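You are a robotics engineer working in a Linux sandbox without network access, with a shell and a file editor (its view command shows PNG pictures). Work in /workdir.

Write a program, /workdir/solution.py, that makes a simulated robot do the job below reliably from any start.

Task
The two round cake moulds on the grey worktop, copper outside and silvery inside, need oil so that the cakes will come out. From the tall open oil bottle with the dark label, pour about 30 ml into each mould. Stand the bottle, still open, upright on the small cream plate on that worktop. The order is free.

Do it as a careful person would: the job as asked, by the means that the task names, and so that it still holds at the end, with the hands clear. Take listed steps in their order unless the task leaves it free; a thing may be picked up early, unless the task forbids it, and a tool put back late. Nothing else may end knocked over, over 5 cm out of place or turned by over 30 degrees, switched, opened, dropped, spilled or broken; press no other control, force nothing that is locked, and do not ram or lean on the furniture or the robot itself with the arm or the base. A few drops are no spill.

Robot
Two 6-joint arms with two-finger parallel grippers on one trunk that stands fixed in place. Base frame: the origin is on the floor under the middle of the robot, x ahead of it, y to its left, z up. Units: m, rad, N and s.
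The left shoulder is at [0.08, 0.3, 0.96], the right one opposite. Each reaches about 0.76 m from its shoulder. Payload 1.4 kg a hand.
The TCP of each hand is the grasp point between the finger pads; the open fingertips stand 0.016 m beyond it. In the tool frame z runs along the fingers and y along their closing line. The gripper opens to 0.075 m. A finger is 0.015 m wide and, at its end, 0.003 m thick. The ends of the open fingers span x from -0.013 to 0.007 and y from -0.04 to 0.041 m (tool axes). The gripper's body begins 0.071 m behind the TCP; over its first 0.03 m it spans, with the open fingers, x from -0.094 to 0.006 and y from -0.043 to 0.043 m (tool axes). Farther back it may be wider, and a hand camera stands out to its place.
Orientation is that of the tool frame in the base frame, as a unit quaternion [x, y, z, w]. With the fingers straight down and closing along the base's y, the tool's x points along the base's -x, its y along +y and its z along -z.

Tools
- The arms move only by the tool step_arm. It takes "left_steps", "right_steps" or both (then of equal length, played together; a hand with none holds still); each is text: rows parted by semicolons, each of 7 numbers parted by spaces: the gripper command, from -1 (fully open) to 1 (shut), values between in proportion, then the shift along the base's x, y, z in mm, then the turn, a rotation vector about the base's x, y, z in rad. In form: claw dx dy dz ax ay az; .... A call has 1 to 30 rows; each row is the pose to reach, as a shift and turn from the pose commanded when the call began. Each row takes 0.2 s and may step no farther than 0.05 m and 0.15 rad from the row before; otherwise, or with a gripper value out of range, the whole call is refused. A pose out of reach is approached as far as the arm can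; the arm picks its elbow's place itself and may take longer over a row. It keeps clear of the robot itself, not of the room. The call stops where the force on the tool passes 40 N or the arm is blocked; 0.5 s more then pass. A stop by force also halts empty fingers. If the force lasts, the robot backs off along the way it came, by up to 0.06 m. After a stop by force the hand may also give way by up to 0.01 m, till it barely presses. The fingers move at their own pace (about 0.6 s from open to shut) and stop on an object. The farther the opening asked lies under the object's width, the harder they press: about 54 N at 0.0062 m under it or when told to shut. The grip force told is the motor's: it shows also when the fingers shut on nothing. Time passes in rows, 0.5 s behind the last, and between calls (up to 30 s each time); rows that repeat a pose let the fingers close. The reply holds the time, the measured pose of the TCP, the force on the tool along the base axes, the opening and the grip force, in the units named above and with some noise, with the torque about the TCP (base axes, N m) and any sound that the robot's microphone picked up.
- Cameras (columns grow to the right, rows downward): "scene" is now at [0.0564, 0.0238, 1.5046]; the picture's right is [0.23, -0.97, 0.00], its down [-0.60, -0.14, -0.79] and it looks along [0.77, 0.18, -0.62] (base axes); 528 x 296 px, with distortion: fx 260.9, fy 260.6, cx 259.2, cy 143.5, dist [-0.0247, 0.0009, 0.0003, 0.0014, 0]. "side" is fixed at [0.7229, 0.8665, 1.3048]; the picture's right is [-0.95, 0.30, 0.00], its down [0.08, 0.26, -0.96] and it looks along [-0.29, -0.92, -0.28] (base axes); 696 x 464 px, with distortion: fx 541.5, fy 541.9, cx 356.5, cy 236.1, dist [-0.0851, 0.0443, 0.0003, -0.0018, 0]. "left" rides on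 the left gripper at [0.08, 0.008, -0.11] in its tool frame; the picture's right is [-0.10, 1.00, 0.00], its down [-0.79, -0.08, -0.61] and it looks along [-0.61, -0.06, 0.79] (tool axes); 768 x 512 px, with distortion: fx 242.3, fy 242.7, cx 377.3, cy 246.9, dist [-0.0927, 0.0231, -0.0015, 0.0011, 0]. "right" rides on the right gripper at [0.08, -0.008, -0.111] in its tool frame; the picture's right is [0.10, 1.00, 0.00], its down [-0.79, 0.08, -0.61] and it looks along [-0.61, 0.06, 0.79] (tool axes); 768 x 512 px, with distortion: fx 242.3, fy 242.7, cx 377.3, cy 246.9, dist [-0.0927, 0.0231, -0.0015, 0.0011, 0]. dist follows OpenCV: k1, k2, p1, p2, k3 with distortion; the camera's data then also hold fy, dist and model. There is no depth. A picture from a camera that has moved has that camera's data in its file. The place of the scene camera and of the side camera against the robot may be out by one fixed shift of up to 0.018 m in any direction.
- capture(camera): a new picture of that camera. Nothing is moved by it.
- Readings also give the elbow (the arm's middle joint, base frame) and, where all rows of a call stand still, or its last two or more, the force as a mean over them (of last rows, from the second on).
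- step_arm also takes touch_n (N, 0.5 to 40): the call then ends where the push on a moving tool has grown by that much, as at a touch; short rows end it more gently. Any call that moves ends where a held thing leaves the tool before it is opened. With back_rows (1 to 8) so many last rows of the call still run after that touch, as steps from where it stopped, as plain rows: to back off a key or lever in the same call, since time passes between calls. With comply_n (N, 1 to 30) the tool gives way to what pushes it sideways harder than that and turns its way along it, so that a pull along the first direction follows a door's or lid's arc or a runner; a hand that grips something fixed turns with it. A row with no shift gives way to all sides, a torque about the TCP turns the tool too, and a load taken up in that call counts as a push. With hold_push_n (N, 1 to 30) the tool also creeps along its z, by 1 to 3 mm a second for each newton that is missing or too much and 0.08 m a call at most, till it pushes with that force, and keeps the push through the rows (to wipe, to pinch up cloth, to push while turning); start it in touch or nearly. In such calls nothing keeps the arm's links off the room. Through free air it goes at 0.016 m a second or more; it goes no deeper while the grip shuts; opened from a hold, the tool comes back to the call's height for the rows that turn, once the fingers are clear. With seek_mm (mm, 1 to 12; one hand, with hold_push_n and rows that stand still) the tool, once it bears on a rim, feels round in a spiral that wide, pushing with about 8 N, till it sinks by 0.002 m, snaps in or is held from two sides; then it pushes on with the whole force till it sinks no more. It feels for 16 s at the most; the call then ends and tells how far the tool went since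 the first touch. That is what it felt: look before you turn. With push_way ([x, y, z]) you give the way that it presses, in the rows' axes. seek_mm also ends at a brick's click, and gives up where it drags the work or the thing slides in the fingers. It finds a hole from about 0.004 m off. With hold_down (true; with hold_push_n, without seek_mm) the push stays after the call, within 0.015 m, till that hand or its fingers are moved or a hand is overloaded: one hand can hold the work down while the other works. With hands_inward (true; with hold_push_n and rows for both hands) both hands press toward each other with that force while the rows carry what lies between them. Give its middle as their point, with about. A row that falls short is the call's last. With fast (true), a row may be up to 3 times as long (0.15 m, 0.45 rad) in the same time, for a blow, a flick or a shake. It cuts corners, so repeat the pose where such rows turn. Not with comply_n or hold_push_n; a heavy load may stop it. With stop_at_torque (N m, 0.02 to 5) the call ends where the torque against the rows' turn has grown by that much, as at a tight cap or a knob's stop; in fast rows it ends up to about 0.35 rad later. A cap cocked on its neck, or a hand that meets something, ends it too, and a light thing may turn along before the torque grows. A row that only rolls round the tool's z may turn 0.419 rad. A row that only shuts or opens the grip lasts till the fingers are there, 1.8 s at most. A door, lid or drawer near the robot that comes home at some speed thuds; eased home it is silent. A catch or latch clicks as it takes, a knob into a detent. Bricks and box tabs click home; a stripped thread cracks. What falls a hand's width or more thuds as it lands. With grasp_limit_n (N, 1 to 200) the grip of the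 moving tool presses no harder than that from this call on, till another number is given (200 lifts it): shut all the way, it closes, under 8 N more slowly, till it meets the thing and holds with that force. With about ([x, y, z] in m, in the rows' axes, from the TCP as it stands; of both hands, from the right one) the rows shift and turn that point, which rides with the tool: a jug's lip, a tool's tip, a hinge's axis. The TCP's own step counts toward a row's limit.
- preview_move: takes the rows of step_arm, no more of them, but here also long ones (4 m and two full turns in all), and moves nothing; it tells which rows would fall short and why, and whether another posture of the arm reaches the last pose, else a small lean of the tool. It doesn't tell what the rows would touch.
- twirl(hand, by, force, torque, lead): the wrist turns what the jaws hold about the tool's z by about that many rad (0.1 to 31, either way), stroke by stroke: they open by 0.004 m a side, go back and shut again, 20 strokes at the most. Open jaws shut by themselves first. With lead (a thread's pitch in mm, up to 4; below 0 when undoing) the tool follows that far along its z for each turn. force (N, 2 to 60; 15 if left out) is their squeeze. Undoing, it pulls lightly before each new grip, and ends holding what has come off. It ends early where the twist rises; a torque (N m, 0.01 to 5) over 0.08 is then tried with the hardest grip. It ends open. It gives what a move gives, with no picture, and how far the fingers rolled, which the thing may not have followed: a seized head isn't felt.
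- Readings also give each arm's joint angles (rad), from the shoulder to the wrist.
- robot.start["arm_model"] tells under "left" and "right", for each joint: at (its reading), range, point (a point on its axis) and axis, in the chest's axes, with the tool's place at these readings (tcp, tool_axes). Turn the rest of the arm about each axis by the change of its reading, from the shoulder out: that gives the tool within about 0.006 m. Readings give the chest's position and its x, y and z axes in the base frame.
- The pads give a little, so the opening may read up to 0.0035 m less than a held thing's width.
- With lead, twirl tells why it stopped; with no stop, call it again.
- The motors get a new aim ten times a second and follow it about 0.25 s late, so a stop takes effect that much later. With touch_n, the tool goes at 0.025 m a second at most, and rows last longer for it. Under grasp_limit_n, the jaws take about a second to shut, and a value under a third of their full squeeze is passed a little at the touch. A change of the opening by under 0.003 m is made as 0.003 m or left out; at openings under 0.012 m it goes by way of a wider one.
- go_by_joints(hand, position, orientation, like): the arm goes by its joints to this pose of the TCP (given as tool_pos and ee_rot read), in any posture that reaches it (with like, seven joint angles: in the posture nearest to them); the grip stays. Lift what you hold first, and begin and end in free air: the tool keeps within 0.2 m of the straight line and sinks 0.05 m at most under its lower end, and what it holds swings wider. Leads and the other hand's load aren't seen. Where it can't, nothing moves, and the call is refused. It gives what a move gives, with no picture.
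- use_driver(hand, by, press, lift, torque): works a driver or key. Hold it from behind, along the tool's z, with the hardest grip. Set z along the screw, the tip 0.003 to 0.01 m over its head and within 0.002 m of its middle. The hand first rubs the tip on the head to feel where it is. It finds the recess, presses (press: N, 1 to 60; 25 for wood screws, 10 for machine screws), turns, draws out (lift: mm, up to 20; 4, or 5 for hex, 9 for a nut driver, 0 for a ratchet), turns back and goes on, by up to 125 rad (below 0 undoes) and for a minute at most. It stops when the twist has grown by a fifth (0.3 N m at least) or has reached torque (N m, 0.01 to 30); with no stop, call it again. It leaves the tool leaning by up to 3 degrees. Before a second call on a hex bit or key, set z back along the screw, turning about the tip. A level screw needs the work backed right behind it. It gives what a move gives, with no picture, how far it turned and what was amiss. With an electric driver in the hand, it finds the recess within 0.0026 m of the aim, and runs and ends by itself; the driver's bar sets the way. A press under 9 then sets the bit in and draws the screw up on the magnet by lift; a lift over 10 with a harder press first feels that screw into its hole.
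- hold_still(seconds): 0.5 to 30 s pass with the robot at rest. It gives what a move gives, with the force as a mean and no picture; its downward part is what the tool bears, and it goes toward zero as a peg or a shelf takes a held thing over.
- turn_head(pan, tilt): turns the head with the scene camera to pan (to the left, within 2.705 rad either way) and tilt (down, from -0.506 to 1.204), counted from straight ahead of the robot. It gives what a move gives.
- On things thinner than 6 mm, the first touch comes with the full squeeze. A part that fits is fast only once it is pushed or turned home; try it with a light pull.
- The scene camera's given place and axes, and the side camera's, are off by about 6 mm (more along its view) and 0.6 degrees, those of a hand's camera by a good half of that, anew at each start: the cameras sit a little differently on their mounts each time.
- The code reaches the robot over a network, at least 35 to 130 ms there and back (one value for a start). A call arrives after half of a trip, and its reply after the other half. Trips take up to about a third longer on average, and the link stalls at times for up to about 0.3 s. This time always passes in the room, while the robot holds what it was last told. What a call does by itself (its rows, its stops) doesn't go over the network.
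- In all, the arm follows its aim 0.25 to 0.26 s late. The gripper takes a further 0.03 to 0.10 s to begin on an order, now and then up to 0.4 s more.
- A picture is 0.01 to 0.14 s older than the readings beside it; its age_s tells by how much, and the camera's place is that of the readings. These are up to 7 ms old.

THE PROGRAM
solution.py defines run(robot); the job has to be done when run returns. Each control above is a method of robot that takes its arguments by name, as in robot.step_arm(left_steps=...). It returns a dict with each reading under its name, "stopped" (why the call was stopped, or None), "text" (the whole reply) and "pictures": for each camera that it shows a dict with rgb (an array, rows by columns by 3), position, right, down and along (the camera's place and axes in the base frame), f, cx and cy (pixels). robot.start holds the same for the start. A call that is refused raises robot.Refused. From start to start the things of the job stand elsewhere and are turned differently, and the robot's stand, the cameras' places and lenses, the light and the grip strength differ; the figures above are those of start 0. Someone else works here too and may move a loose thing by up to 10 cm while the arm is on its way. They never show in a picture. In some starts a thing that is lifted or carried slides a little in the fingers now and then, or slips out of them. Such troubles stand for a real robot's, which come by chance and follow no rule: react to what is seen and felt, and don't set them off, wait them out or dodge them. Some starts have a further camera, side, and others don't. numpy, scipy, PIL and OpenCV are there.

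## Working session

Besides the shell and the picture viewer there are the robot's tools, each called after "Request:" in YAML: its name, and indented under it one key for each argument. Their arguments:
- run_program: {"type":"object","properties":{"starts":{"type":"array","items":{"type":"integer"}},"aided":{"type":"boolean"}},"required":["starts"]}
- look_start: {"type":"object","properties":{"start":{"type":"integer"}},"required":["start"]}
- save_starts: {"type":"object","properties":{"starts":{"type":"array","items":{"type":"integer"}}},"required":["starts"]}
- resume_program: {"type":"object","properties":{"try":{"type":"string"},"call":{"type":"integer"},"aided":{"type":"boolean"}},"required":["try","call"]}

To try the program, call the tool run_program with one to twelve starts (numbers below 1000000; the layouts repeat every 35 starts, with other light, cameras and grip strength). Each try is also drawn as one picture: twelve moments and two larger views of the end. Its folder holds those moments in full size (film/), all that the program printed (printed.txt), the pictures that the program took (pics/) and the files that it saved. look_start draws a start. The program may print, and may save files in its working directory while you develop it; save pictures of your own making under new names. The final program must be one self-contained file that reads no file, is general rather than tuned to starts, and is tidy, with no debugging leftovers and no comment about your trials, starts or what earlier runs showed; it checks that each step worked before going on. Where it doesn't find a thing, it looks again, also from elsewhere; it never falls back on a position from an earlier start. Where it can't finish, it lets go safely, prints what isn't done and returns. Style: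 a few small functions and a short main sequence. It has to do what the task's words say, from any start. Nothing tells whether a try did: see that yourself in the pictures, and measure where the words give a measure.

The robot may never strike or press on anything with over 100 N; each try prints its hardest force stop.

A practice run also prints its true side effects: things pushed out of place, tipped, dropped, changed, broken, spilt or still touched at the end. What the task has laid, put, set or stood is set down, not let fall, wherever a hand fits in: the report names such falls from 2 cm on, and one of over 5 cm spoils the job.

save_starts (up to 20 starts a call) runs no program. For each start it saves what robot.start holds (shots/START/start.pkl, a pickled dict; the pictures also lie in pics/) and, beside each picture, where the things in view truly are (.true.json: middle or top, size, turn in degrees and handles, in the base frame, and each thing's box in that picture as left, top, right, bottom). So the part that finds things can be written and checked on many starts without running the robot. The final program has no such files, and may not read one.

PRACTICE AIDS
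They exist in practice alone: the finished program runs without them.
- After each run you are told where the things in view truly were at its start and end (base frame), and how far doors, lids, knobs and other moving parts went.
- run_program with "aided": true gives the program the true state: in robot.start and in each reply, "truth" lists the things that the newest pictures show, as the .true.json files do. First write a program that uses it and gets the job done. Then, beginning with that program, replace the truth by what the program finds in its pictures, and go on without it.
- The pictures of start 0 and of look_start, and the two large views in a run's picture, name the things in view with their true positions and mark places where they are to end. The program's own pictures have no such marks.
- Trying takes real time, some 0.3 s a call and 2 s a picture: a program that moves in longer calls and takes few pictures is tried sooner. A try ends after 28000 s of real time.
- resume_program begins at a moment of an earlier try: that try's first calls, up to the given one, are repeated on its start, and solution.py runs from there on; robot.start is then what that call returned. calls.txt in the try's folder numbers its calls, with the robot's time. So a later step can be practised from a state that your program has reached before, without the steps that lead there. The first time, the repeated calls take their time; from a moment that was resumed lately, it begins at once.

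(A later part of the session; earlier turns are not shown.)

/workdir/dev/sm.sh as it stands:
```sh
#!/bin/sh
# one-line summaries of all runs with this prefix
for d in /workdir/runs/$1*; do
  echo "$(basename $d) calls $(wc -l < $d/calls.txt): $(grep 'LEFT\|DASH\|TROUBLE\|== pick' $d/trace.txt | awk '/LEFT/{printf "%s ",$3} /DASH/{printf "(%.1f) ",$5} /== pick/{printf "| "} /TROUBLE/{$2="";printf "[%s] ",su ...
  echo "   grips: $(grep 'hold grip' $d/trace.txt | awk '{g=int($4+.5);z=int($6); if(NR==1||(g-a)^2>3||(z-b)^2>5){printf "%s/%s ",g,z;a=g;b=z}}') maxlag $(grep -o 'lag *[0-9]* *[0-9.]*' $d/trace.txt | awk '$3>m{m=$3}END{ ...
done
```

Request:
run_program:
  starts: [3010,3011,3015,3017,3020,3021,3023,3024,3028,3033,3034,3042]

```text
start 3010: the program ran to its end; ended at 238 s after 130 calls; force stops 0; side effects: none; picture: runs/036_start3010/film.png
truly, at the start (base frame, m): oil bottle middle [0.66, 0.017, 1.059], turned -83.0 degrees; copper cake mould middle [0.59, 0.33, 0.931], turned -90.0 degrees; copper cake mould middle [0.57, 0.15, 0.931], turned -90.0 degrees; dessert plate middle [0.563, -0.149, 0.901], turned 101.0 degrees; lid middle [0.5, 0.03, 0.898], turned -90.0 degrees; cutlery drawer middle [0.656, 0.342, 0.753], slid to 0.0 (shut 0.0, open 0.359); lamp button middle [0.765, 0.325, 0.908], slid to -0.0 (shut 0.0, open 0.004); utensil drawer middle [0.656, -0.061, 0.753], slid to 0.0 (shut 0.0, open 0.359); tea towel middle [0.696, -0.257, 1.126], its own corners [[0.659, -0.303, 0.891], [0.601, -0.303, 0.951], [0.693, -0.253, 1.495], [0.661, -0.191, 1.111]], 8% lying open; oven temperature dial middle [0.479, 0.7, 0.764], turned to 0.0 degrees (shut 0.0, open 260.0); battery table lamp middle [0.809, 0.325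, 1.036], turned -90.0 degrees; kitchen roll middle [0.75, 0.085, 1.002], turned -90.0 degrees
truly, at the end (base frame, m): oil bottle middle [0.56, -0.152, 1.064], turned -94.0 degrees; copper cake mould middle [0.59, 0.33, 0.931], turned -90.0 degrees; copper cake mould middle [0.57, 0.15, 0.931], turned -90.0 degrees; dessert plate middle [0.563, -0.149, 0.901], turned 101.0 degrees; oven temperature dial middle [0.479, 0.7, 0.764], turned to 0.0 degrees (shut 0.0, open 260.0); tea towel middle [0.696, -0.257, 1.126], its own corners [[0.659, -0.303, 0.891], [0.601, -0.303, 0.951], [0.693, -0.253, 1.495], [0.661, -0.191, 1.111]], 8% lying open
truly, parts that move: cutlery drawer slides from 0 (shut) to 359 (open) mm: 0 at the start, 0 to 0 on the way, 0 at the end; lamp button slides from 0 (shut) to 4 (open) mm: -0 at the start, -0 to -0 on the way, -0 at the end; utensil drawer slides from 0 (shut) to 359 (open) mm: 0 at the start, 0 to 0 on the way, 0 at the end; oven temperature dial turns from 0 (shut) to 260 (open) degrees: 0 at the start, 0 to 0 on the way, 0 at the end
Done. The moulds got 29.2 and 31.2 ml.

start 3011: the program ran to its end; ended at 250 s after 147 calls; force stops 0; side effects: none; picture: runs/036_start3011/film.png
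truly, at the start (base frame, m): oil bottle middle [0.63, -0.19, 1.059], turned -90.0 degrees; copper cake mould middle [0.59, 0.13, 0.931], turned -90.0 degrees; copper cake mould middle [0.548, -0.054, 0.931], turned 177.0 degrees; dessert plate middle [0.57, -0.343, 0.901], turned 97.0 degrees; lid middle [0.5, -0.17, 0.898], turned -90.0 degrees; hob four zone key middle [0.504, 0.49, 0.896], slid to -0.0 (shut 0.0, open 0.002); oven temperature dial middle [0.479, 0.5, 0.764], turned to 0.0 degrees (shut 0.0, open 260.0); hob three zone key middle [0.504, 0.53, 0.896], slid to -0.0 (shut 0.0, open 0.002); utensil drawer middle [0.656, -0.261, 0.753], slid to 0.0 (shut 0.0, open 0.359); hob two zone key middle [0.504, 0.57, 0.896], slid to -0.0 (shut 0.0, open 0.002); cutlery drawer middle [0.656, 0.142, 0.753], slid to 0.0 (shut 0.0, open 0.359); lamp button middle [0.765, 0.125, 0.908], slid to -0.0 (shut 0.0, open 0.004); tea towel middle [0.696, -0.457, 1.126], its own corners [[0.659, -0.503, 0.891], [0.601, -0.503, 0.951], [0.693, -0.453, 1.495], [0.661, -0.391, 1.111]], 8% lying open; kitchen roll middle [0.75, -0.115, 1.002], turned -90.0 degrees; bottle stopper middle [0.825, -0.2, 0.909], turned -90.0 degrees
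truly, at the end (base frame, m): oil bottle middle [0.571, -0.343, 1.064], turned -108.0 degrees; copper cake mould middle [0.59, 0.13, 0.931], turned -90.0 degrees; copper cake mould middle [0.548, -0.054, 0.931], turned 177.0 degrees; dessert plate middle [0.57, -0.343, 0.901], turned 97.0 degrees; hob four zone key middle [0.504, 0.49, 0.896], slid to -0.0 (shut 0.0, open 0.002); hob three zone key middle [0.504, 0.53, 0.896], slid to -0.0 (shut 0.0, open 0.002); hob two zone key middle [0.504, 0.57, 0.896], slid to -0.0 (shut 0.0, open 0.002); oven temperature dial middle [0.479, 0.5, 0.764], turned to 0.0 degrees (shut 0.0, open 260.0); lid middle [0.5, -0.17, 0.898], turned -90.0 degrees; tea towel middle [0.696, -0.457, 1.126], its own corners [[0.659, -0.503, 0.891], [0.601, -0.503, 0.951], [0.693, -0.453, 1.495], [0.661, -0.391, 1.111]], 8% lying open
truly, parts that move: hob four zone key slides from 0 (shut) to 2 (open) mm: -0 at the start, -0 to -0 on the way, -0 at the end; oven temperature dial turns from 0 (shut) to 260 (open) degrees: 0 at the start, 0 to 0 on the way, 0 at the end; hob three zone key slides from 0 (shut) to 2 (open) mm: -0 at the start, -0 to -0 on the way, -0 at the end; utensil drawer slides from 0 (shut) to 359 (open) mm: 0 at the start, 0 to 0 on the way, 0 at the end; hob two zone key slides from 0 (shut) to 2 (open) mm: -0 at the start, -0 to -0 on the way, -0 at the end; cutlery drawer slides from 0 (shut) to 359 (open) mm: 0 at the start, 0 to 0 on the way, 0 at the end; lamp button slides from 0 (shut) to 4 (open) mm: -0 at the start, -0 to -0 on the way, -0 at the end
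Done. The moulds got 29.7 and 32.8 ml.

start 3015: the program ran to its end; ended at 517 s after 239 calls; force stops 0; side effects: none; picture: runs/036_start3015/film.png
truly, at the start (base frame, m): oil bottle middle [0.716, -0.085, 1.059], turned -82.0 degrees; copper cake mould middle [0.69, 0.23, 0.931], turned -90.0 degrees; copper cake mould middle [0.662, 0.045, 0.931], turned 0.0 degrees; dessert plate middle [0.616, -0.271, 0.901], turned 178.0 degrees; lid middle [0.6, -0.07, 0.898], turned -90.0 degrees; hob four zone key middle [0.604, 0.59, 0.896], slid to -0.0 (shut 0.0, open 0.002); oven temperature dial middle [0.579, 0.6, 0.764], turned to 0.0 degrees (shut 0.0, open 260.0); cutlery drawer middle [0.756, 0.242, 0.753], slid to 0.0 (shut 0.0, open 0.359); hob three zone key middle [0.604, 0.63, 0.896], slid to -0.0 (shut 0.0, open 0.002); utensil drawer middle [0.756, -0.161, 0.753], slid to 0.0 (shut 0.0, open 0.359); hob two zone key middle [0.604, 0.67, 0.896], slid to -0.0 (shut 0.0, open 0.002)
truly, at the end (base frame, m): oil bottle middle [0.615, -0.274, 1.064], turned -102.0 degrees; copper cake mould middle [0.69, 0.23, 0.931], turned -90.0 degrees; copper cake mould middle [0.662, 0.045, 0.931], turned 0.0 degrees; dessert plate middle [0.615, -0.271, 0.901], turned 178.0 degrees; hob four zone key middle [0.604, 0.59, 0.896], slid to -0.0 (shut 0.0, open 0.002); hob three zone key middle [0.604, 0.63, 0.896], slid to -0.0 (shut 0.0, open 0.002); oven temperature dial middle [0.579, 0.6, 0.764], turned to 0.0 degrees (shut 0.0, open 260.0); hob two zone key middle [0.604, 0.67, 0.896], slid to -0.0 (shut 0.0, open 0.002); hob one zone key middle [0.604, 0.71, 0.896], slid to -0.0 (shut 0.0, open 0.002)
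truly, parts that move: hob four zone key slides from 0 (shut) to 2 (open) mm: -0 at the start, -0 to -0 on the way, -0 at the end; oven temperature dial turns from 0 (shut) to 260 (open) degrees: 0 at the start, 0 to 0 on the way, 0 at the end; cutlery drawer slides from 0 (shut) to 359 (open) mm: 0 at the start, 0 to 0 on the way, 0 at the end; hob three zone key slides from 0 (shut) to 2 (open) mm: -0 at the start, -0 to -0 on the way, -0 at the end; utensil drawer slides from 0 (shut) to 359 (open) mm: 0 at the start, 0 to 0 on the way, 0 at the end; hob two zone key slides from 0 (shut) to 2 (open) mm: -0 at the start, -0 to -0 on the way, -0 at the end; hob one zone key slides from 0 (shut) to 2 (open) mm: -0 at the start, -0 to -0 on the way, -0 at the end; lamp button slides from 0 (shut) to 4 (open) mm: -0 at the start, -0 to -0 on the way, -0 at the end
Trouble: the bottle has slid in the fingers.
Trouble: the hand has come up without the bottle's weight.
Trouble: the hand has come up without the bottle's weight.
Trouble: the hand has come up without the bottle's weight.
Trouble: the hand has come up without the bottle's weight.
Done. The moulds got 30.4 and 29.9 ml.

start 3017: the program ran to its end; ended at 258 s after 150 calls; force stops 0; side effects: none; picture: runs/036_start3017/film.png
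truly, at the start (base frame, m): oil bottle middle [0.73, -0.09, 1.059], turned -90.0 degrees; copper cake mould middle [0.69, 0.23, 0.931], turned -90.0 degrees; copper cake mould middle [0.67, 0.05, 0.931], turned -90.0 degrees; dessert plate middle [0.664, -0.263, 0.901], turned 136.0 degrees; lid middle [0.6, -0.07, 0.898], turned -90.0 degrees; hob four zone key middle [0.604, 0.59, 0.896], slid to -0.0 (shut 0.0, open 0.002); oven temperature dial middle [0.579, 0.6, 0.764], turned to 0.0 degrees (shut 0.0, open 260.0); cutlery drawer middle [0.756, 0.242, 0.753], slid to 0.0 (shut 0.0, open 0.359); hob three zone key middle [0.604, 0.63, 0.896], slid to -0.0 (shut 0.0, open 0.002); utensil drawer middle [0.756, -0.161, 0.753], slid to 0.0 (shut 0.0, open 0.359); hob two zone key middle [0.604, 0.67, 0.896], slid to -0.0 (shut 0.0, open 0.002)
truly, at the end (base frame, m): oil bottle middle [0.661, -0.266, 1.064], turned -97.0 degrees; copper cake mould middle [0.69, 0.23, 0.931], turned -90.0 degrees; copper cake mould middle [0.67, 0.05, 0.931], turned -90.0 degrees; dessert plate middle [0.664, -0.263, 0.901], turned 136.0 degrees; hob four zone key middle [0.604, 0.59, 0.896], slid to -0.0 (shut 0.0, open 0.002); hob three zone key middle [0.604, 0.63, 0.896], slid to -0.0 (shut 0.0, open 0.002); oven temperature dial middle [0.579, 0.6, 0.764], turned to 0.0 degrees (shut 0.0, open 260.0); hob two zone key middle [0.604, 0.67, 0.896], slid to -0.0 (shut 0.0, open 0.002)
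truly, parts that move: hob four zone key slides from 0 (shut) to 2 (open) mm: -0 at the start, -0 to -0 on the way, -0 at the end; oven temperature dial turns from 0 (shut) to 260 (open) degrees: 0 at the start, 0 to 0 on the way, 0 at the end; cutlery drawer slides from 0 (shut) to 359 (open) mm: 0 at the start, 0 to 0 on the way, 0 at the end; hob three zone key slides from 0 (shut) to 2 (open) mm: -0 at the start, -0 to -0 on the way, -0 at the end; utensil drawer slides from 0 (shut) to 359 (open) mm: 0 at the start, 0 to 0 on the way, 0 at the end; hob two zone key slides from 0 (shut) to 2 (open) mm: -0 at the start, -0 to -0 on the way, -0 at the end; lamp button slides from 0 (shut) to 4 (open) mm: -0 at the start, -0 to -0 on the way, -0 at the end
Done. The moulds got 28.7 and 28.3 ml.

start 3020: the program ran to its end; ended at 214 s after 120 calls; force stops 0; side effects: none; picture: runs/036_start3020/film.png
truly, at the start (base frame, m): oil bottle middle [0.577, -0.032, 1.059], turned 81.0 degrees; copper cake mould middle [0.595, 0.284, 0.931], turned -5.0 degrees; copper cake mould middle [0.57, 0.1, 0.931], turned -90.0 degrees; dessert plate middle [0.561, -0.19, 0.901], turned 83.0 degrees; cutlery drawer middle [0.656, 0.292, 0.753], slid to 0.0 (shut 0.0, open 0.359); lid middle [0.5, -0.02, 0.898], turned -90.0 degrees; utensil drawer middle [0.656, -0.111, 0.753], slid to 0.0 (shut 0.0, open 0.359); lamp button middle [0.765, 0.275, 0.908], slid to -0.0 (shut 0.0, open 0.004); oven temperature dial middle [0.479, 0.65, 0.764], turned to 0.0 degrees (shut 0.0, open 260.0); tea towel middle [0.696, -0.307, 1.126], its own corners [[0.659, -0.353, 0.891], [0.601, -0.353, 0.951], [0.693, -0.303, 1.495], [0.661, -0.241, 1.111]],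 8% lying open; battery table lamp middle [0.809, 0.275, 1.036], turned -90.0 degrees
truly, at the end (base frame, m): oil bottle middle [0.567, -0.197, 1.064], turned 73.0 degrees; copper cake mould middle [0.595, 0.284, 0.931], turned -5.0 degrees; copper cake mould middle [0.57, 0.1, 0.931], turned -90.0 degrees; dessert plate middle [0.561, -0.19, 0.901], turned 83.0 degrees; oven temperature dial middle [0.479, 0.65, 0.764], turned to 0.0 degrees (shut 0.0, open 260.0); tea towel middle [0.696, -0.307, 1.126], its own corners [[0.659, -0.353, 0.891], [0.601, -0.353, 0.951], [0.693, -0.303, 1.495], [0.661, -0.241, 1.111]], 8% lying open
truly, parts that move: cutlery drawer slides from 0 (shut) to 359 (open) mm: 0 at the start, 0 to 0 on the way, 0 at the end; utensil drawer slides from 0 (shut) to 359 (open) mm: 0 at the start, 0 to 0 on the way, 0 at the end; lamp button slides from 0 (shut) to 4 (open) mm: -0 at the start, -0 to -0 on the way, -0 at the end; oven temperature dial turns from 0 (shut) to 260 (open) degrees: 0 at the start, 0 to 0 on the way, 0 at the end
Done. The moulds got 28.8 and 32.8 ml.

start 3021: the program ran to its end; ended at 239 s after 126 calls; force stops 0; side effects: none; picture: runs/036_start3021/film.png
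truly, at the start (base frame, m): oil bottle middle [0.769, -0.092, 1.059], turned 2.0 degrees; copper cake mould middle [0.69, 0.23, 0.931], turned -90.0 degrees; copper cake mould middle [0.67, 0.05, 0.931], turned -90.0 degrees; dessert plate middle [0.621, -0.202, 0.901], turned 176.0 degrees; lid middle [0.6, -0.07, 0.898], turned -90.0 degrees; hob four zone key middle [0.604, 0.59, 0.896], slid to -0.0 (shut 0.0, open 0.002); oven temperature dial middle [0.579, 0.6, 0.764], turned to 0.0 degrees (shut 0.0, open 260.0); cutlery drawer middle [0.756, 0.242, 0.753], slid to 0.0 (shut 0.0, open 0.359); hob three zone key middle [0.604, 0.63, 0.896], slid to -0.0 (shut 0.0, open 0.002); utensil drawer middle [0.756, -0.161, 0.753], slid to 0.0 (shut 0.0, open 0.359); hob two zone key middle [0.604, 0.67, 0.896], slid to -0.0 (shut 0.0, open 0.002)
truly, at the end (base frame, m): oil bottle middle [0.613, -0.208, 1.064], turned -2.0 degrees; copper cake mould middle [0.69, 0.23, 0.931], turned -90.0 degrees; copper cake mould middle [0.67, 0.05, 0.931], turned -90.0 degrees; dessert plate middle [0.621, -0.202, 0.901], turned 176.0 degrees; hob four zone key middle [0.604, 0.59, 0.896], slid to -0.0 (shut 0.0, open 0.002); hob three zone key middle [0.604, 0.63, 0.896], slid to -0.0 (shut 0.0, open 0.002); oven temperature dial middle [0.579, 0.6, 0.764], turned to 0.0 degrees (shut 0.0, open 260.0); hob two zone key middle [0.604, 0.67, 0.896], slid to -0.0 (shut 0.0, open 0.002)
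truly, parts that move: hob four zone key slides from 0 (shut) to 2 (open) mm: -0 at the start, -0 to -0 on the way, -0 at the end; oven temperature dial turns from 0 (shut) to 260 (open) degrees: 0 at the start, 0 to 0 on the way, 0 at the end; cutlery drawer slides from 0 (shut) to 359 (open) mm: 0 at the start, 0 to 0 on the way, 0 at the end; hob three zone key slides from 0 (shut) to 2 (open) mm: -0 at the start, -0 to -0 on the way, -0 at the end; utensil drawer slides from 0 (shut) to 359 (open) mm: 0 at the start, 0 to 0 on the way, 0 at the end; hob two zone key slides from 0 (shut) to 2 (open) mm: -0 at the start, -0 to -0 on the way, -0 at the end; lamp button slides from 0 (shut) to 4 (open) mm: -0 at the start, -0 to -0 on the way, -0 at the end
Done. The moulds got 28.7 and 30.8 ml.

start 3023: the program ran to its end; ended at 211 s after 108 calls; force stops 0; side effects: none; picture: runs/036_start3023/film.png
truly, at the start (base frame, m): oil bottle middle [0.697, -0.087, 1.059], turned -97.0 degrees; copper cake mould middle [0.7, 0.235, 0.931], turned 92.0 degrees; copper cake mould middle [0.67, 0.05, 0.931], turned -90.0 degrees; dessert plate middle [0.661, -0.27, 0.901], turned -128.0 degrees; lid middle [0.6, -0.07, 0.898], turned -90.0 degrees; hob four zone key middle [0.604, 0.59, 0.896], slid to -0.0 (shut 0.0, open 0.002); oven temperature dial middle [0.579, 0.6, 0.764], turned to 0.0 degrees (shut 0.0, open 260.0); cutlery drawer middle [0.756, 0.242, 0.753], slid to 0.0 (shut 0.0, open 0.359); hob three zone key middle [0.604, 0.63, 0.896], slid to -0.0 (shut 0.0, open 0.002); utensil drawer middle [0.756, -0.161, 0.753], slid to 0.0 (shut 0.0, open 0.359); hob two zone key middle [0.604, 0.67, 0.896], slid to -0.0 (shut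 0.0, open 0.002)
truly, at the end (base frame, m): oil bottle middle [0.662, -0.273, 1.064], turned -105.0 degrees; copper cake mould middle [0.7, 0.235, 0.931], turned 92.0 degrees; copper cake mould middle [0.67, 0.05, 0.931], turned -90.0 degrees; dessert plate middle [0.661, -0.27, 0.901], turned -128.0 degrees; hob four zone key middle [0.604, 0.59, 0.896], slid to -0.0 (shut 0.0, open 0.002); hob three zone key middle [0.604, 0.63, 0.896], slid to -0.0 (shut 0.0, open 0.002); oven temperature dial middle [0.579, 0.6, 0.764], turned to 0.0 degrees (shut 0.0, open 260.0); hob two zone key middle [0.604, 0.67, 0.896], slid to -0.0 (shut 0.0, open 0.002); hob one zone key middle [0.604, 0.71, 0.896], slid to -0.0 (shut 0.0, open 0.002)
truly, parts that move: hob four zone key slides from 0 (shut) to 2 (open) mm: -0 at the start, -0 to -0 on the way, -0 at the end; oven temperature dial turns from 0 (shut) to 260 (open) degrees: 0 at the start, 0 to 0 on the way, 0 at the end; cutlery drawer slides from 0 (shut) to 359 (open) mm: 0 at the start, 0 to 0 on the way, 0 at the end; hob three zone key slides from 0 (shut) to 2 (open) mm: -0 at the start, -0 to -0 on the way, -0 at the end; utensil drawer slides from 0 (shut) to 359 (open) mm: 0 at the start, 0 to 0 on the way, 0 at the end; hob two zone key slides from 0 (shut) to 2 (open) mm: -0 at the start, -0 to -0 on the way, -0 at the end; hob one zone key slides from 0 (shut) to 2 (open) mm: -0 at the start, -0 to -0 on the way, -0 at the end; lamp button slides from 0 (shut) to 4 (open) mm: -0 at the start, -0 to -0 on the way, -0 at the end
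Done. The moulds got 28.9 and 28.3 ml.

start 3024: the program ran to its end; ended at 518 s after 245 calls; force stops 0; side effects: none; picture: runs/036_start3024/film.png
truly, at the start (base frame, m): oil bottle middle [0.589, -0.005, 1.059], turned -2.0 degrees; copper cake mould middle [0.59, 0.33, 0.931], turned -90.0 degrees; copper cake mould middle [0.57, 0.15, 0.931], turned -90.0 degrees; dessert plate middle [0.552, -0.163, 0.901], turned 92.0 degrees; lid middle [0.5, 0.03, 0.898], turned -90.0 degrees; cutlery drawer middle [0.656, 0.342, 0.753], slid to 0.0 (shut 0.0, open 0.359); lamp button middle [0.765, 0.325, 0.908], slid to -0.0 (shut 0.0, open 0.004); utensil drawer middle [0.656, -0.061, 0.753], slid to 0.0 (shut 0.0, open 0.359); tea towel middle [0.696, -0.257, 1.126], its own corners [[0.659, -0.303, 0.891], [0.601, -0.303, 0.951], [0.693, -0.253, 1.495], [0.661, -0.191, 1.111]], 8% lying open; oven temperature dial middle [0.479, 0.7, 0.764], turned to 0.0 degrees (shut 0.0, open 260.0); battery table lamp middle [0.809, 0.325, 1.036], turned -90.0 degrees; kitchen roll middle [0.75, 0.085, 1.002], turned -90.0 degrees
truly, at the end (base frame, m): oil bottle middle [0.557, -0.163, 1.064], turned -6.0 degrees; copper cake mould middle [0.59, 0.33, 0.931], turned -90.0 degrees; copper cake mould middle [0.57, 0.15, 0.931], turned -90.0 degrees; dessert plate middle [0.552, -0.163, 0.901], turned 92.0 degrees; oven temperature dial middle [0.479, 0.7, 0.764], turned to 0.0 degrees (shut 0.0, open 260.0); tea towel middle [0.696, -0.257, 1.126], its own corners [[0.659, -0.303, 0.891], [0.601, -0.303, 0.951], [0.693, -0.253, 1.495], [0.661, -0.191, 1.111]], 8% lying open
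truly, parts that move: cutlery drawer slides from 0 (shut) to 359 (open) mm: 0 at the start, 0 to 0 on the way, 0 at the end; lamp button slides from 0 (shut) to 4 (open) mm: -0 at the start, -0 to -0 on the way, -0 at the end; utensil drawer slides from 0 (shut) to 359 (open) mm: 0 at the start, 0 to 0 on the way, 0 at the end; oven temperature dial turns from 0 (shut) to 260 (open) degrees: 0 at the start, 0 to 0 on the way, 0 at the end
Trouble: the hand has come up without the bottle's weight.
Trouble: the bottle has slid in the fingers.
Trouble: the bottle has slid in the fingers.
Trouble: the bottle has slid in the fingers.
Done. The moulds got 29.6 and 30.5 ml.

start 3028: the program ran to its end; ended at 211 s after 121 calls; force stops 0; side effects: none; picture: runs/036_start3028/film.png
truly, at the start (base frame, m): oil bottle middle [0.655, -0.137, 1.059], turned -1.0 degrees; copper cake mould middle [0.59, 0.18, 0.931], turned -90.0 degrees; copper cake mould middle [0.57, 0.0, 0.931], turned -90.0 degrees; dessert plate middle [0.589, -0.309, 0.901], turned -31.0 degrees; lid middle [0.5, -0.12, 0.898], turned -90.0 degrees; hob four zone key middle [0.504, 0.54, 0.896], slid to -0.0 (shut 0.0, open 0.002); oven temperature dial middle [0.479, 0.55, 0.764], turned to 0.0 degrees (shut 0.0, open 260.0); hob three zone key middle [0.504, 0.58, 0.896], slid to -0.0 (shut 0.0, open 0.002); utensil drawer middle [0.656, -0.211, 0.753], slid to 0.0 (shut 0.0, open 0.359); cutlery drawer middle [0.656, 0.192, 0.753], slid to 0.0 (shut 0.0, open 0.359); lamp button middle [0.765, 0.175, 0.908], slid to -0.0 (shut 0.0, open 0.004); tea towel middle [0.696, -0.407, 1.126], its own corners [[0.659, -0.453, 0.891], [0.601, -0.453, 0.951], [0.693,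 -0.403, 1.495], [0.661, -0.341, 1.111]], 8% lying open; battery table lamp middle [0.809, 0.175, 1.036], turned -90.0 degrees; kitchen roll middle [0.75, -0.065, 1.002], turned -90.0 degrees
truly, at the end (base frame, m): oil bottle middle [0.59, -0.314, 1.064], turned -15.0 degrees; copper cake mould middle [0.59, 0.18, 0.931], turned -90.0 degrees; copper cake mould middle [0.57, 0.0, 0.931], turned -90.0 degrees; dessert plate middle [0.589, -0.309, 0.901], turned -31.0 degrees; hob four zone key middle [0.504, 0.54, 0.896], slid to -0.0 (shut 0.0, open 0.002); hob three zone key middle [0.504, 0.58, 0.896], slid to -0.0 (shut 0.0, open 0.002); oven temperature dial middle [0.479, 0.55, 0.764], turned to 0.0 degrees (shut 0.0, open 260.0); tea towel middle [0.696, -0.407, 1.126], its own corners [[0.659, -0.453, 0.891], [0.601, -0.453, 0.951], [0.693, -0.403, 1.495], [0.661, -0.341, 1.111]], 8% lying open; lid middle [0.5, -0.12, 0.898], turned -90.0 degrees
truly, parts that move: hob four zone key slides from 0 (shut) to 2 (open) mm: -0 at the start, -0 to -0 on the way, -0 at the end; oven temperature dial turns from 0 (shut) to 260 (open) degrees: 0 at the start, 0 to 0 on the way, 0 at the end; hob three zone key slides from 0 (shut) to 2 (open) mm: -0 at the start, -0 to -0 on the way, -0 at the end; utensil drawer slides from 0 (shut) to 359 (open) mm: 0 at the start, 0 to 0 on the way, 0 at the end; cutlery drawer slides from 0 (shut) to 359 (open) mm: 0 at the start, 0 to 0 on the way, 0 at the end; lamp button slides from 0 (shut) to 4 (open) mm: -0 at the start, -0 to -0 on the way, -0 at the end
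Done. The moulds got 27.9 and 31.6 ml.

start 3033: the program ran to its end; ended at 568 s after 368 calls; force stops 0; side effects: none; picture: runs/036_start3033/film.png
truly, at the start (base frame, m): oil bottle middle [0.68, -0.19, 1.059], turned -90.0 degrees; copper cake mould middle [0.64, 0.13, 0.931], turned -90.0 degrees; copper cake mould middle [0.62, -0.05, 0.931], turned -90.0 degrees; dessert plate middle [0.582, -0.361, 0.901], turned -90.0 degrees; lid middle [0.55, -0.17, 0.898], turned -90.0 degrees; hob four zone key middle [0.554, 0.49, 0.896], slid to -0.0 (shut 0.0, open 0.002); oven temperature dial middle [0.529, 0.5, 0.764], turned to 0.0 degrees (shut 0.0, open 260.0); hob three zone key middle [0.554, 0.53, 0.896], slid to -0.0 (shut 0.0, open 0.002); hob two zone key middle [0.554, 0.57, 0.896], slid to -0.0 (shut 0.0, open 0.002); utensil drawer middle [0.706, -0.261, 0.753], slid to 0.0 (shut 0.0, open 0.359); hob one zone key middle [0.554, 0.61, 0.896], slid to -0.0 (shut 0.0, open 0.002); cutlery drawer middle [0.706, 0.142, 0.753], slid to 0.0 (shut 0.0, open 0.359); tea towel middle [0.746, -0.457, 1.126], its own corners [[0.709, -0.503, 0.891], [0.651, -0.503, 0.951], [0.743, -0.453, 1.495], [0.711, -0.391, 1.111]], 8% lying open
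truly, at the end (base frame, m): oil bottle middle [0.565, -0.352, 1.064], turned -111.0 degrees; copper cake mould middle [0.64, 0.13, 0.931], turned -90.0 degrees; copper cake mould middle [0.62, -0.05, 0.931], turned -90.0 degrees; dessert plate middle [0.582, -0.361, 0.901], turned -90.0 degrees; hob four zone key middle [0.554, 0.49, 0.896], slid to -0.0 (shut 0.0, open 0.002); hob three zone key middle [0.554, 0.53, 0.896], slid to -0.0 (shut 0.0, open 0.002); hob two zone key middle [0.554, 0.57, 0.896], slid to -0.0 (shut 0.0, open 0.002); hob one zone key middle [0.554, 0.61, 0.896], slid to -0.0 (shut 0.0, open 0.002); oven temperature dial middle [0.529, 0.5, 0.764], turned to 0.0 degrees (shut 0.0, open 260.0); lid middle [0.55, -0.17, 0.898], turned -90.0 degrees; tea towel middle [0.746, -0.457, 1.126], its own corners [[0.709, -0.503, 0.891], [0.651, -0.503, 0.951], [0.743, -0.453, 1.495], [0.711, -0.391, 1.111]], 8% lying open
truly, parts that move: hob four zone key slides from 0 (shut) to 2 (open) mm: -0 at the start, -0 to -0 on the way, -0 at the end; oven temperature dial turns from 0 (shut) to 260 (open) degrees: 0 at the start, 0 to 0 on the way, 0 at the end; hob three zone key slides from 0 (shut) to 2 (open) mm: -0 at the start, -0 to -0 on the way, -0 at the end; hob two zone key slides from 0 (shut) to 2 (open) mm: -0 at the start, -0 to -0 on the way, -0 at the end; utensil drawer slides from 0 (shut) to 359 (open) mm: 0 at the start, 0 to 0 on the way, 0 at the end; hob one zone key slides from 0 (shut) to 2 (open) mm: -0 at the start, -0 to -0 on the way, -0 at the end; cutlery drawer slides from 0 (shut) to 359 (open) mm: 0 at the start, 0 to 0 on the way, 0 at the end; lamp button slides from 0 (shut) to 4 (open) mm: -0 at the start, -0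 to -0 on the way, -0 at the end
Trouble: the bottle has slid in the fingers.
Trouble: the bottle has slid in the fingers.
Trouble: the bottle isn't where it was.
Trouble: the bottle isn't where it was.
Trouble: the bottle has slid in the fingers.
Done. The moulds got 28.1 and 27.7 ml.

start 3034: the program ran to its end; ended at 203 s after 113 calls; force stops 0; side effects: none; picture: runs/036_start3034/film.png
truly, at the start (base frame, m): oil bottle middle [0.68, -0.14, 1.059], turned -90.0 degrees; copper cake mould middle [0.64, 0.18, 0.931], turned -90.0 degrees; copper cake mould middle [0.62, 0.0, 0.931], turned -90.0 degrees; dessert plate middle [0.614, -0.299, 0.901], turned -15.0 degrees; lid middle [0.55, -0.12, 0.898], turned -90.0 degrees; hob four zone key middle [0.554, 0.54, 0.896], slid to -0.0 (shut 0.0, open 0.002); oven temperature dial middle [0.529, 0.55, 0.764], turned to 0.0 degrees (shut 0.0, open 260.0); hob three zone key middle [0.554, 0.58, 0.896], slid to -0.0 (shut 0.0, open 0.002); utensil drawer middle [0.706, -0.211, 0.753], slid to 0.0 (shut 0.0, open 0.359); cutlery drawer middle [0.706, 0.192, 0.753], slid to 0.0 (shut 0.0, open 0.359); hob two zone key middle [0.554, 0.62, 0.896], slid to -0.0 (shut 0.0, open 0.002); tea towel middle [0.746, -0.407, 1.126], its own corners [[0.709, -0.453, 0.891], [0.651, -0.453, 0.951], [0.743, -0.403, 1.495], [0.711, -0.341, 1.111]], 8% lying open; lamp button middle [0.815, 0.175, 0.908], slid to -0.0 (shut 0.0, open 0.004)
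truly, at the end (base frame, m): oil bottle middle [0.612, -0.306, 1.064], turned -99.0 degrees; copper cake mould middle [0.64, 0.18, 0.931], turned -90.0 degrees; copper cake mould middle [0.62, 0.0, 0.931], turned -90.0 degrees; dessert plate middle [0.614, -0.299, 0.901], turned -15.0 degrees; hob four zone key middle [0.554, 0.54, 0.896], slid to -0.0 (shut 0.0, open 0.002); hob three zone key middle [0.554, 0.58, 0.896], slid to -0.0 (shut 0.0, open 0.002); hob two zone key middle [0.554, 0.62, 0.896], slid to -0.0 (shut 0.0, open 0.002); oven temperature dial middle [0.529, 0.55, 0.764], turned to 0.0 degrees (shut 0.0, open 260.0); lid middle [0.55, -0.12, 0.898], turned -90.0 degrees; tea towel middle [0.746, -0.407, 1.126], its own corners [[0.709, -0.453, 0.891], [0.651, -0.453, 0.951], [0.743, -0.403, 1.495], [0.711, -0.341, 1.111]], 8% lying open
truly, parts that move: hob four zone key slides from 0 (shut) to 2 (open) mm: -0 at the start, -0 to -0 on the way, -0 at the end; oven temperature dial turns from 0 (shut) to 260 (open) degrees: 0 at the start, 0 to 0 on the way, 0 at the end; hob three zone key slides from 0 (shut) to 2 (open) mm: -0 at the start, -0 to -0 on the way, -0 at the end; utensil drawer slides from 0 (shut) to 359 (open) mm: 0 at the start, 0 to 0 on the way, 0 at the end; cutlery drawer slides from 0 (shut) to 359 (open) mm: 0 at the start, 0 to 0 on the way, 0 at the end; hob two zone key slides from 0 (shut) to 2 (open) mm: -0 at the start, -0 to -0 on the way, -0 at the end; lamp button slides from 0 (shut) to 4 (open) mm: -0 at the start, -0 to -0 on the way, -0 at the end
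Done. The moulds got 29.2 and 29.6 ml.

start 3042: the program ran to its end; ended at 259 s after 124 calls; force stops 0; side effects: none; picture: runs/036_start3042/film.png
truly, at the start (base frame, m): oil bottle middle [0.703, 0.009, 1.059], turned -43.0 degrees; copper cake mould middle [0.64, 0.33, 0.931], turned -90.0 degrees; copper cake mould middle [0.62, 0.15, 0.931], turned -90.0 degrees; dessert plate middle [0.588, -0.173, 0.901], turned 149.0 degrees; lid middle [0.55, 0.03, 0.898], turned -90.0 degrees; cutlery drawer middle [0.706, 0.342, 0.753], slid to 0.0 (shut 0.0, open 0.359); utensil drawer middle [0.706, -0.061, 0.753], slid to 0.0 (shut 0.0, open 0.359); lamp button middle [0.815, 0.325, 0.908], slid to -0.0 (shut 0.0, open 0.004); tea towel middle [0.746, -0.257, 1.126], its own corners [[0.709, -0.303, 0.891], [0.651, -0.303, 0.951], [0.743, -0.253, 1.495], [0.711, -0.191, 1.111]], 8% lying open; oven temperature dial middle [0.529, 0.7, 0.764], turned to 0.0 degrees (shut 0.0, open 260.0)
truly, at the end (base frame, m): oil bottle middle [0.587, -0.171, 1.064], turned -36.0 degrees; copper cake mould middle [0.64, 0.33, 0.931], turned -90.0 degrees; copper cake mould middle [0.62, 0.15, 0.931], turned -90.0 degrees; dessert plate middle [0.588, -0.173, 0.901], turned 149.0 degrees; oven temperature dial middle [0.529, 0.7, 0.764], turned to 0.0 degrees (shut 0.0, open 260.0); tea towel middle [0.746, -0.257, 1.126], its own corners [[0.709, -0.303, 0.891], [0.651, -0.303, 0.951], [0.743, -0.253, 1.495], [0.711, -0.191, 1.111]], 8% lying open
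truly, parts that move: cutlery drawer slides from 0 (shut) to 359 (open) mm: 0 at the start, 0 to 0 on the way, 0 at the end; utensil drawer slides from 0 (shut) to 359 (open) mm: 0 at the start, 0 to 0 on the way, 0 at the end; lamp button slides from 0 (shut) to 4 (open) mm: -0 at the start, -0 to -0 on the way, -0 at the end; oven temperature dial turns from 0 (shut) to 260 (open) degrees: 0 at the start, 0 to 0 on the way, 0 at the end
Done. The moulds got 28.1 and 30.4 ml.
```

```bash
cd /workdir; sh dev/sm.sh 036
```

```text
036_start3010 calls 130: | 132.4 (95.9) 123.0 (96.6) 111.2 (96.2) 105.7 (95.5) 103.2 102.9 (97.8) 87.3 (98.1) 81.9 (98.0) 71.7 
   grips: 118/-1 118/-5 118/-2 120/-4  maxlag 8.9
036_start3011 calls 147: | 126.2 (96.2) 115.6 (97.0) 102.2 (96.1) 100.0 (96.0) 96.4 95.8 (98.2) 85.3 (98.9) 72.5 (98.1) 68.7 (97.7) 63.0 
   grips: 122/-2 128/-6 136/-9  maxlag 8.6
036_start3015 calls 239: | 140.6 (95.4) 132.0 (96.1) 115.3 (95.0) 113.3 (94.9) 114.0 (95.5) [139.0  the bottle has slid in the fingers] | [208.5  the hand has come up without the bottle's weight] | [257.9  the hand has come up without the bottle's weight] | [306.9  the hand has come up without the bottle's weight] | [355.2  the hand has come up without the bottle's weight] | 110.2 (97.7) 96.3 (98.2) 88.8 (97.9) 84.4 (97.5) 80.3 
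   grips: 119/-1 118/-6 120/-4 123/-10 131/-10 135/-10 122/-4 131/-5 134/-10 130/-11 138/-12  maxlag 9.7
036_start3017 calls 150: | 161.6 (94.1) 156.4 (94.9) 143.2 (94.9) 135.8 (94.2) 132.9 132.1 (96.3) 110.0 (95.8) 106.6 (95.6) 106.5 (96.2) 105.3 (96.2) 103.8 
   grips: 118/-2 116/-3  maxlag 11.3
036_start3020 calls 120: | 160.5 (94.2) 146.0 (94.6) 139.8 (94.5) 133.7 (93.8) 131.7 131.4 (96.1) 118.0 (96.6) 106.7 (95.7) 98.7 
   grips: 124/-2 122/-2 124/-3  maxlag 9.3
036_start3021 calls 126: | 146.5 (95.0) 139.6 (95.8) 129.3 (95.9) 121.8 (95.3) 117.8 118.4 (97.2) 107.8 (97.9) 93.5 (96.9) 87.6 
   grips: 119/0 121/0 119/0 121/1 118/-2  maxlag 9.8
036_start3023 calls 108: | 124.3 (96.3) 111.5 (96.9) 99.3 (96.0) 95.4 96.0 (97.9) 80.2 (98.1) 67.8 
   grips: 123/-3 125/-2 123/-4  maxlag 8.8
036_start3024 calls 245: | [57.1  the hand has come up without the bottle's weight] | 153.4 (94.6) 144.4 (95.3) 128.1 (94.2) 127.0 [166.2  the bottle has slid in the fingers] | 126.6 (96.5) 111.8 (96.8) 100.4 (95.8) 96.0 [331.2  the bottle has slid in the fingers] | [411.3  the bottle has slid in the fingers] | 96.3 (95.7) 93.1 
   grips: 126/-1 128/-1 130/-4 136/-4 139/-6 119/-3 126/-3 132/-4 136/-5 123/0 122/-6 121/-3  maxlag 8.8
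036_start3028 calls 121: | 134.0 (95.8) 122.3 (96.5) 108.7 (95.4) 106.1 104.0 (97.5) 90.5 (98.1) 80.6 (97.4) 77.3 (97.1) 72.4 
   grips: 120/-3 128/-2 134/-5 139/-6 137/-7 139/-6  maxlag 8.9
036_start3033 calls 368: | [62.0  the bottle has slid in the fingers] | 128.1 (96.1) 115.6 (96.7) 109.0 (96.7) 104.2 (96.5) 100.0 99.9 [218.6  the bottle has slid in the fingers] | [272.5  the bottle isn't where it was] | [298.7  the bottle isn't where it was] | 99.6 (98.3) [395.8  the bottle has slid in the fingers] | 81.0 (98.3) 73.1 (97.4) 71.9 
   grips: 124/-3 126/-6 132/-8 133/-13 135/-10 140/-11 128/-2 133/-3 137/-5 123/-4 125/-4 129/-7  maxlag 8.9
036_start3034 calls 113: | 134.0 (95.8) 118.4 (96.1) 109.8 (95.4) 104.8 105.2 (97.2) 94.7 (98.0) 87.1 (98.0) 75.6 
   grips: 120/-2  maxlag 9.0
036_start3042 calls 124: | 152.1 (94.7) 141.5 (95.4) 128.5 (94.6) 123.9 122.5 (96.5) 115.9 (97.2) 100.9 (96.8) 97.5 (96.6) 92.1 
   grips: 120/-2 121/1 126/1 127/6 126/1 127/6 129/2 137/3  maxlag 10.7
```

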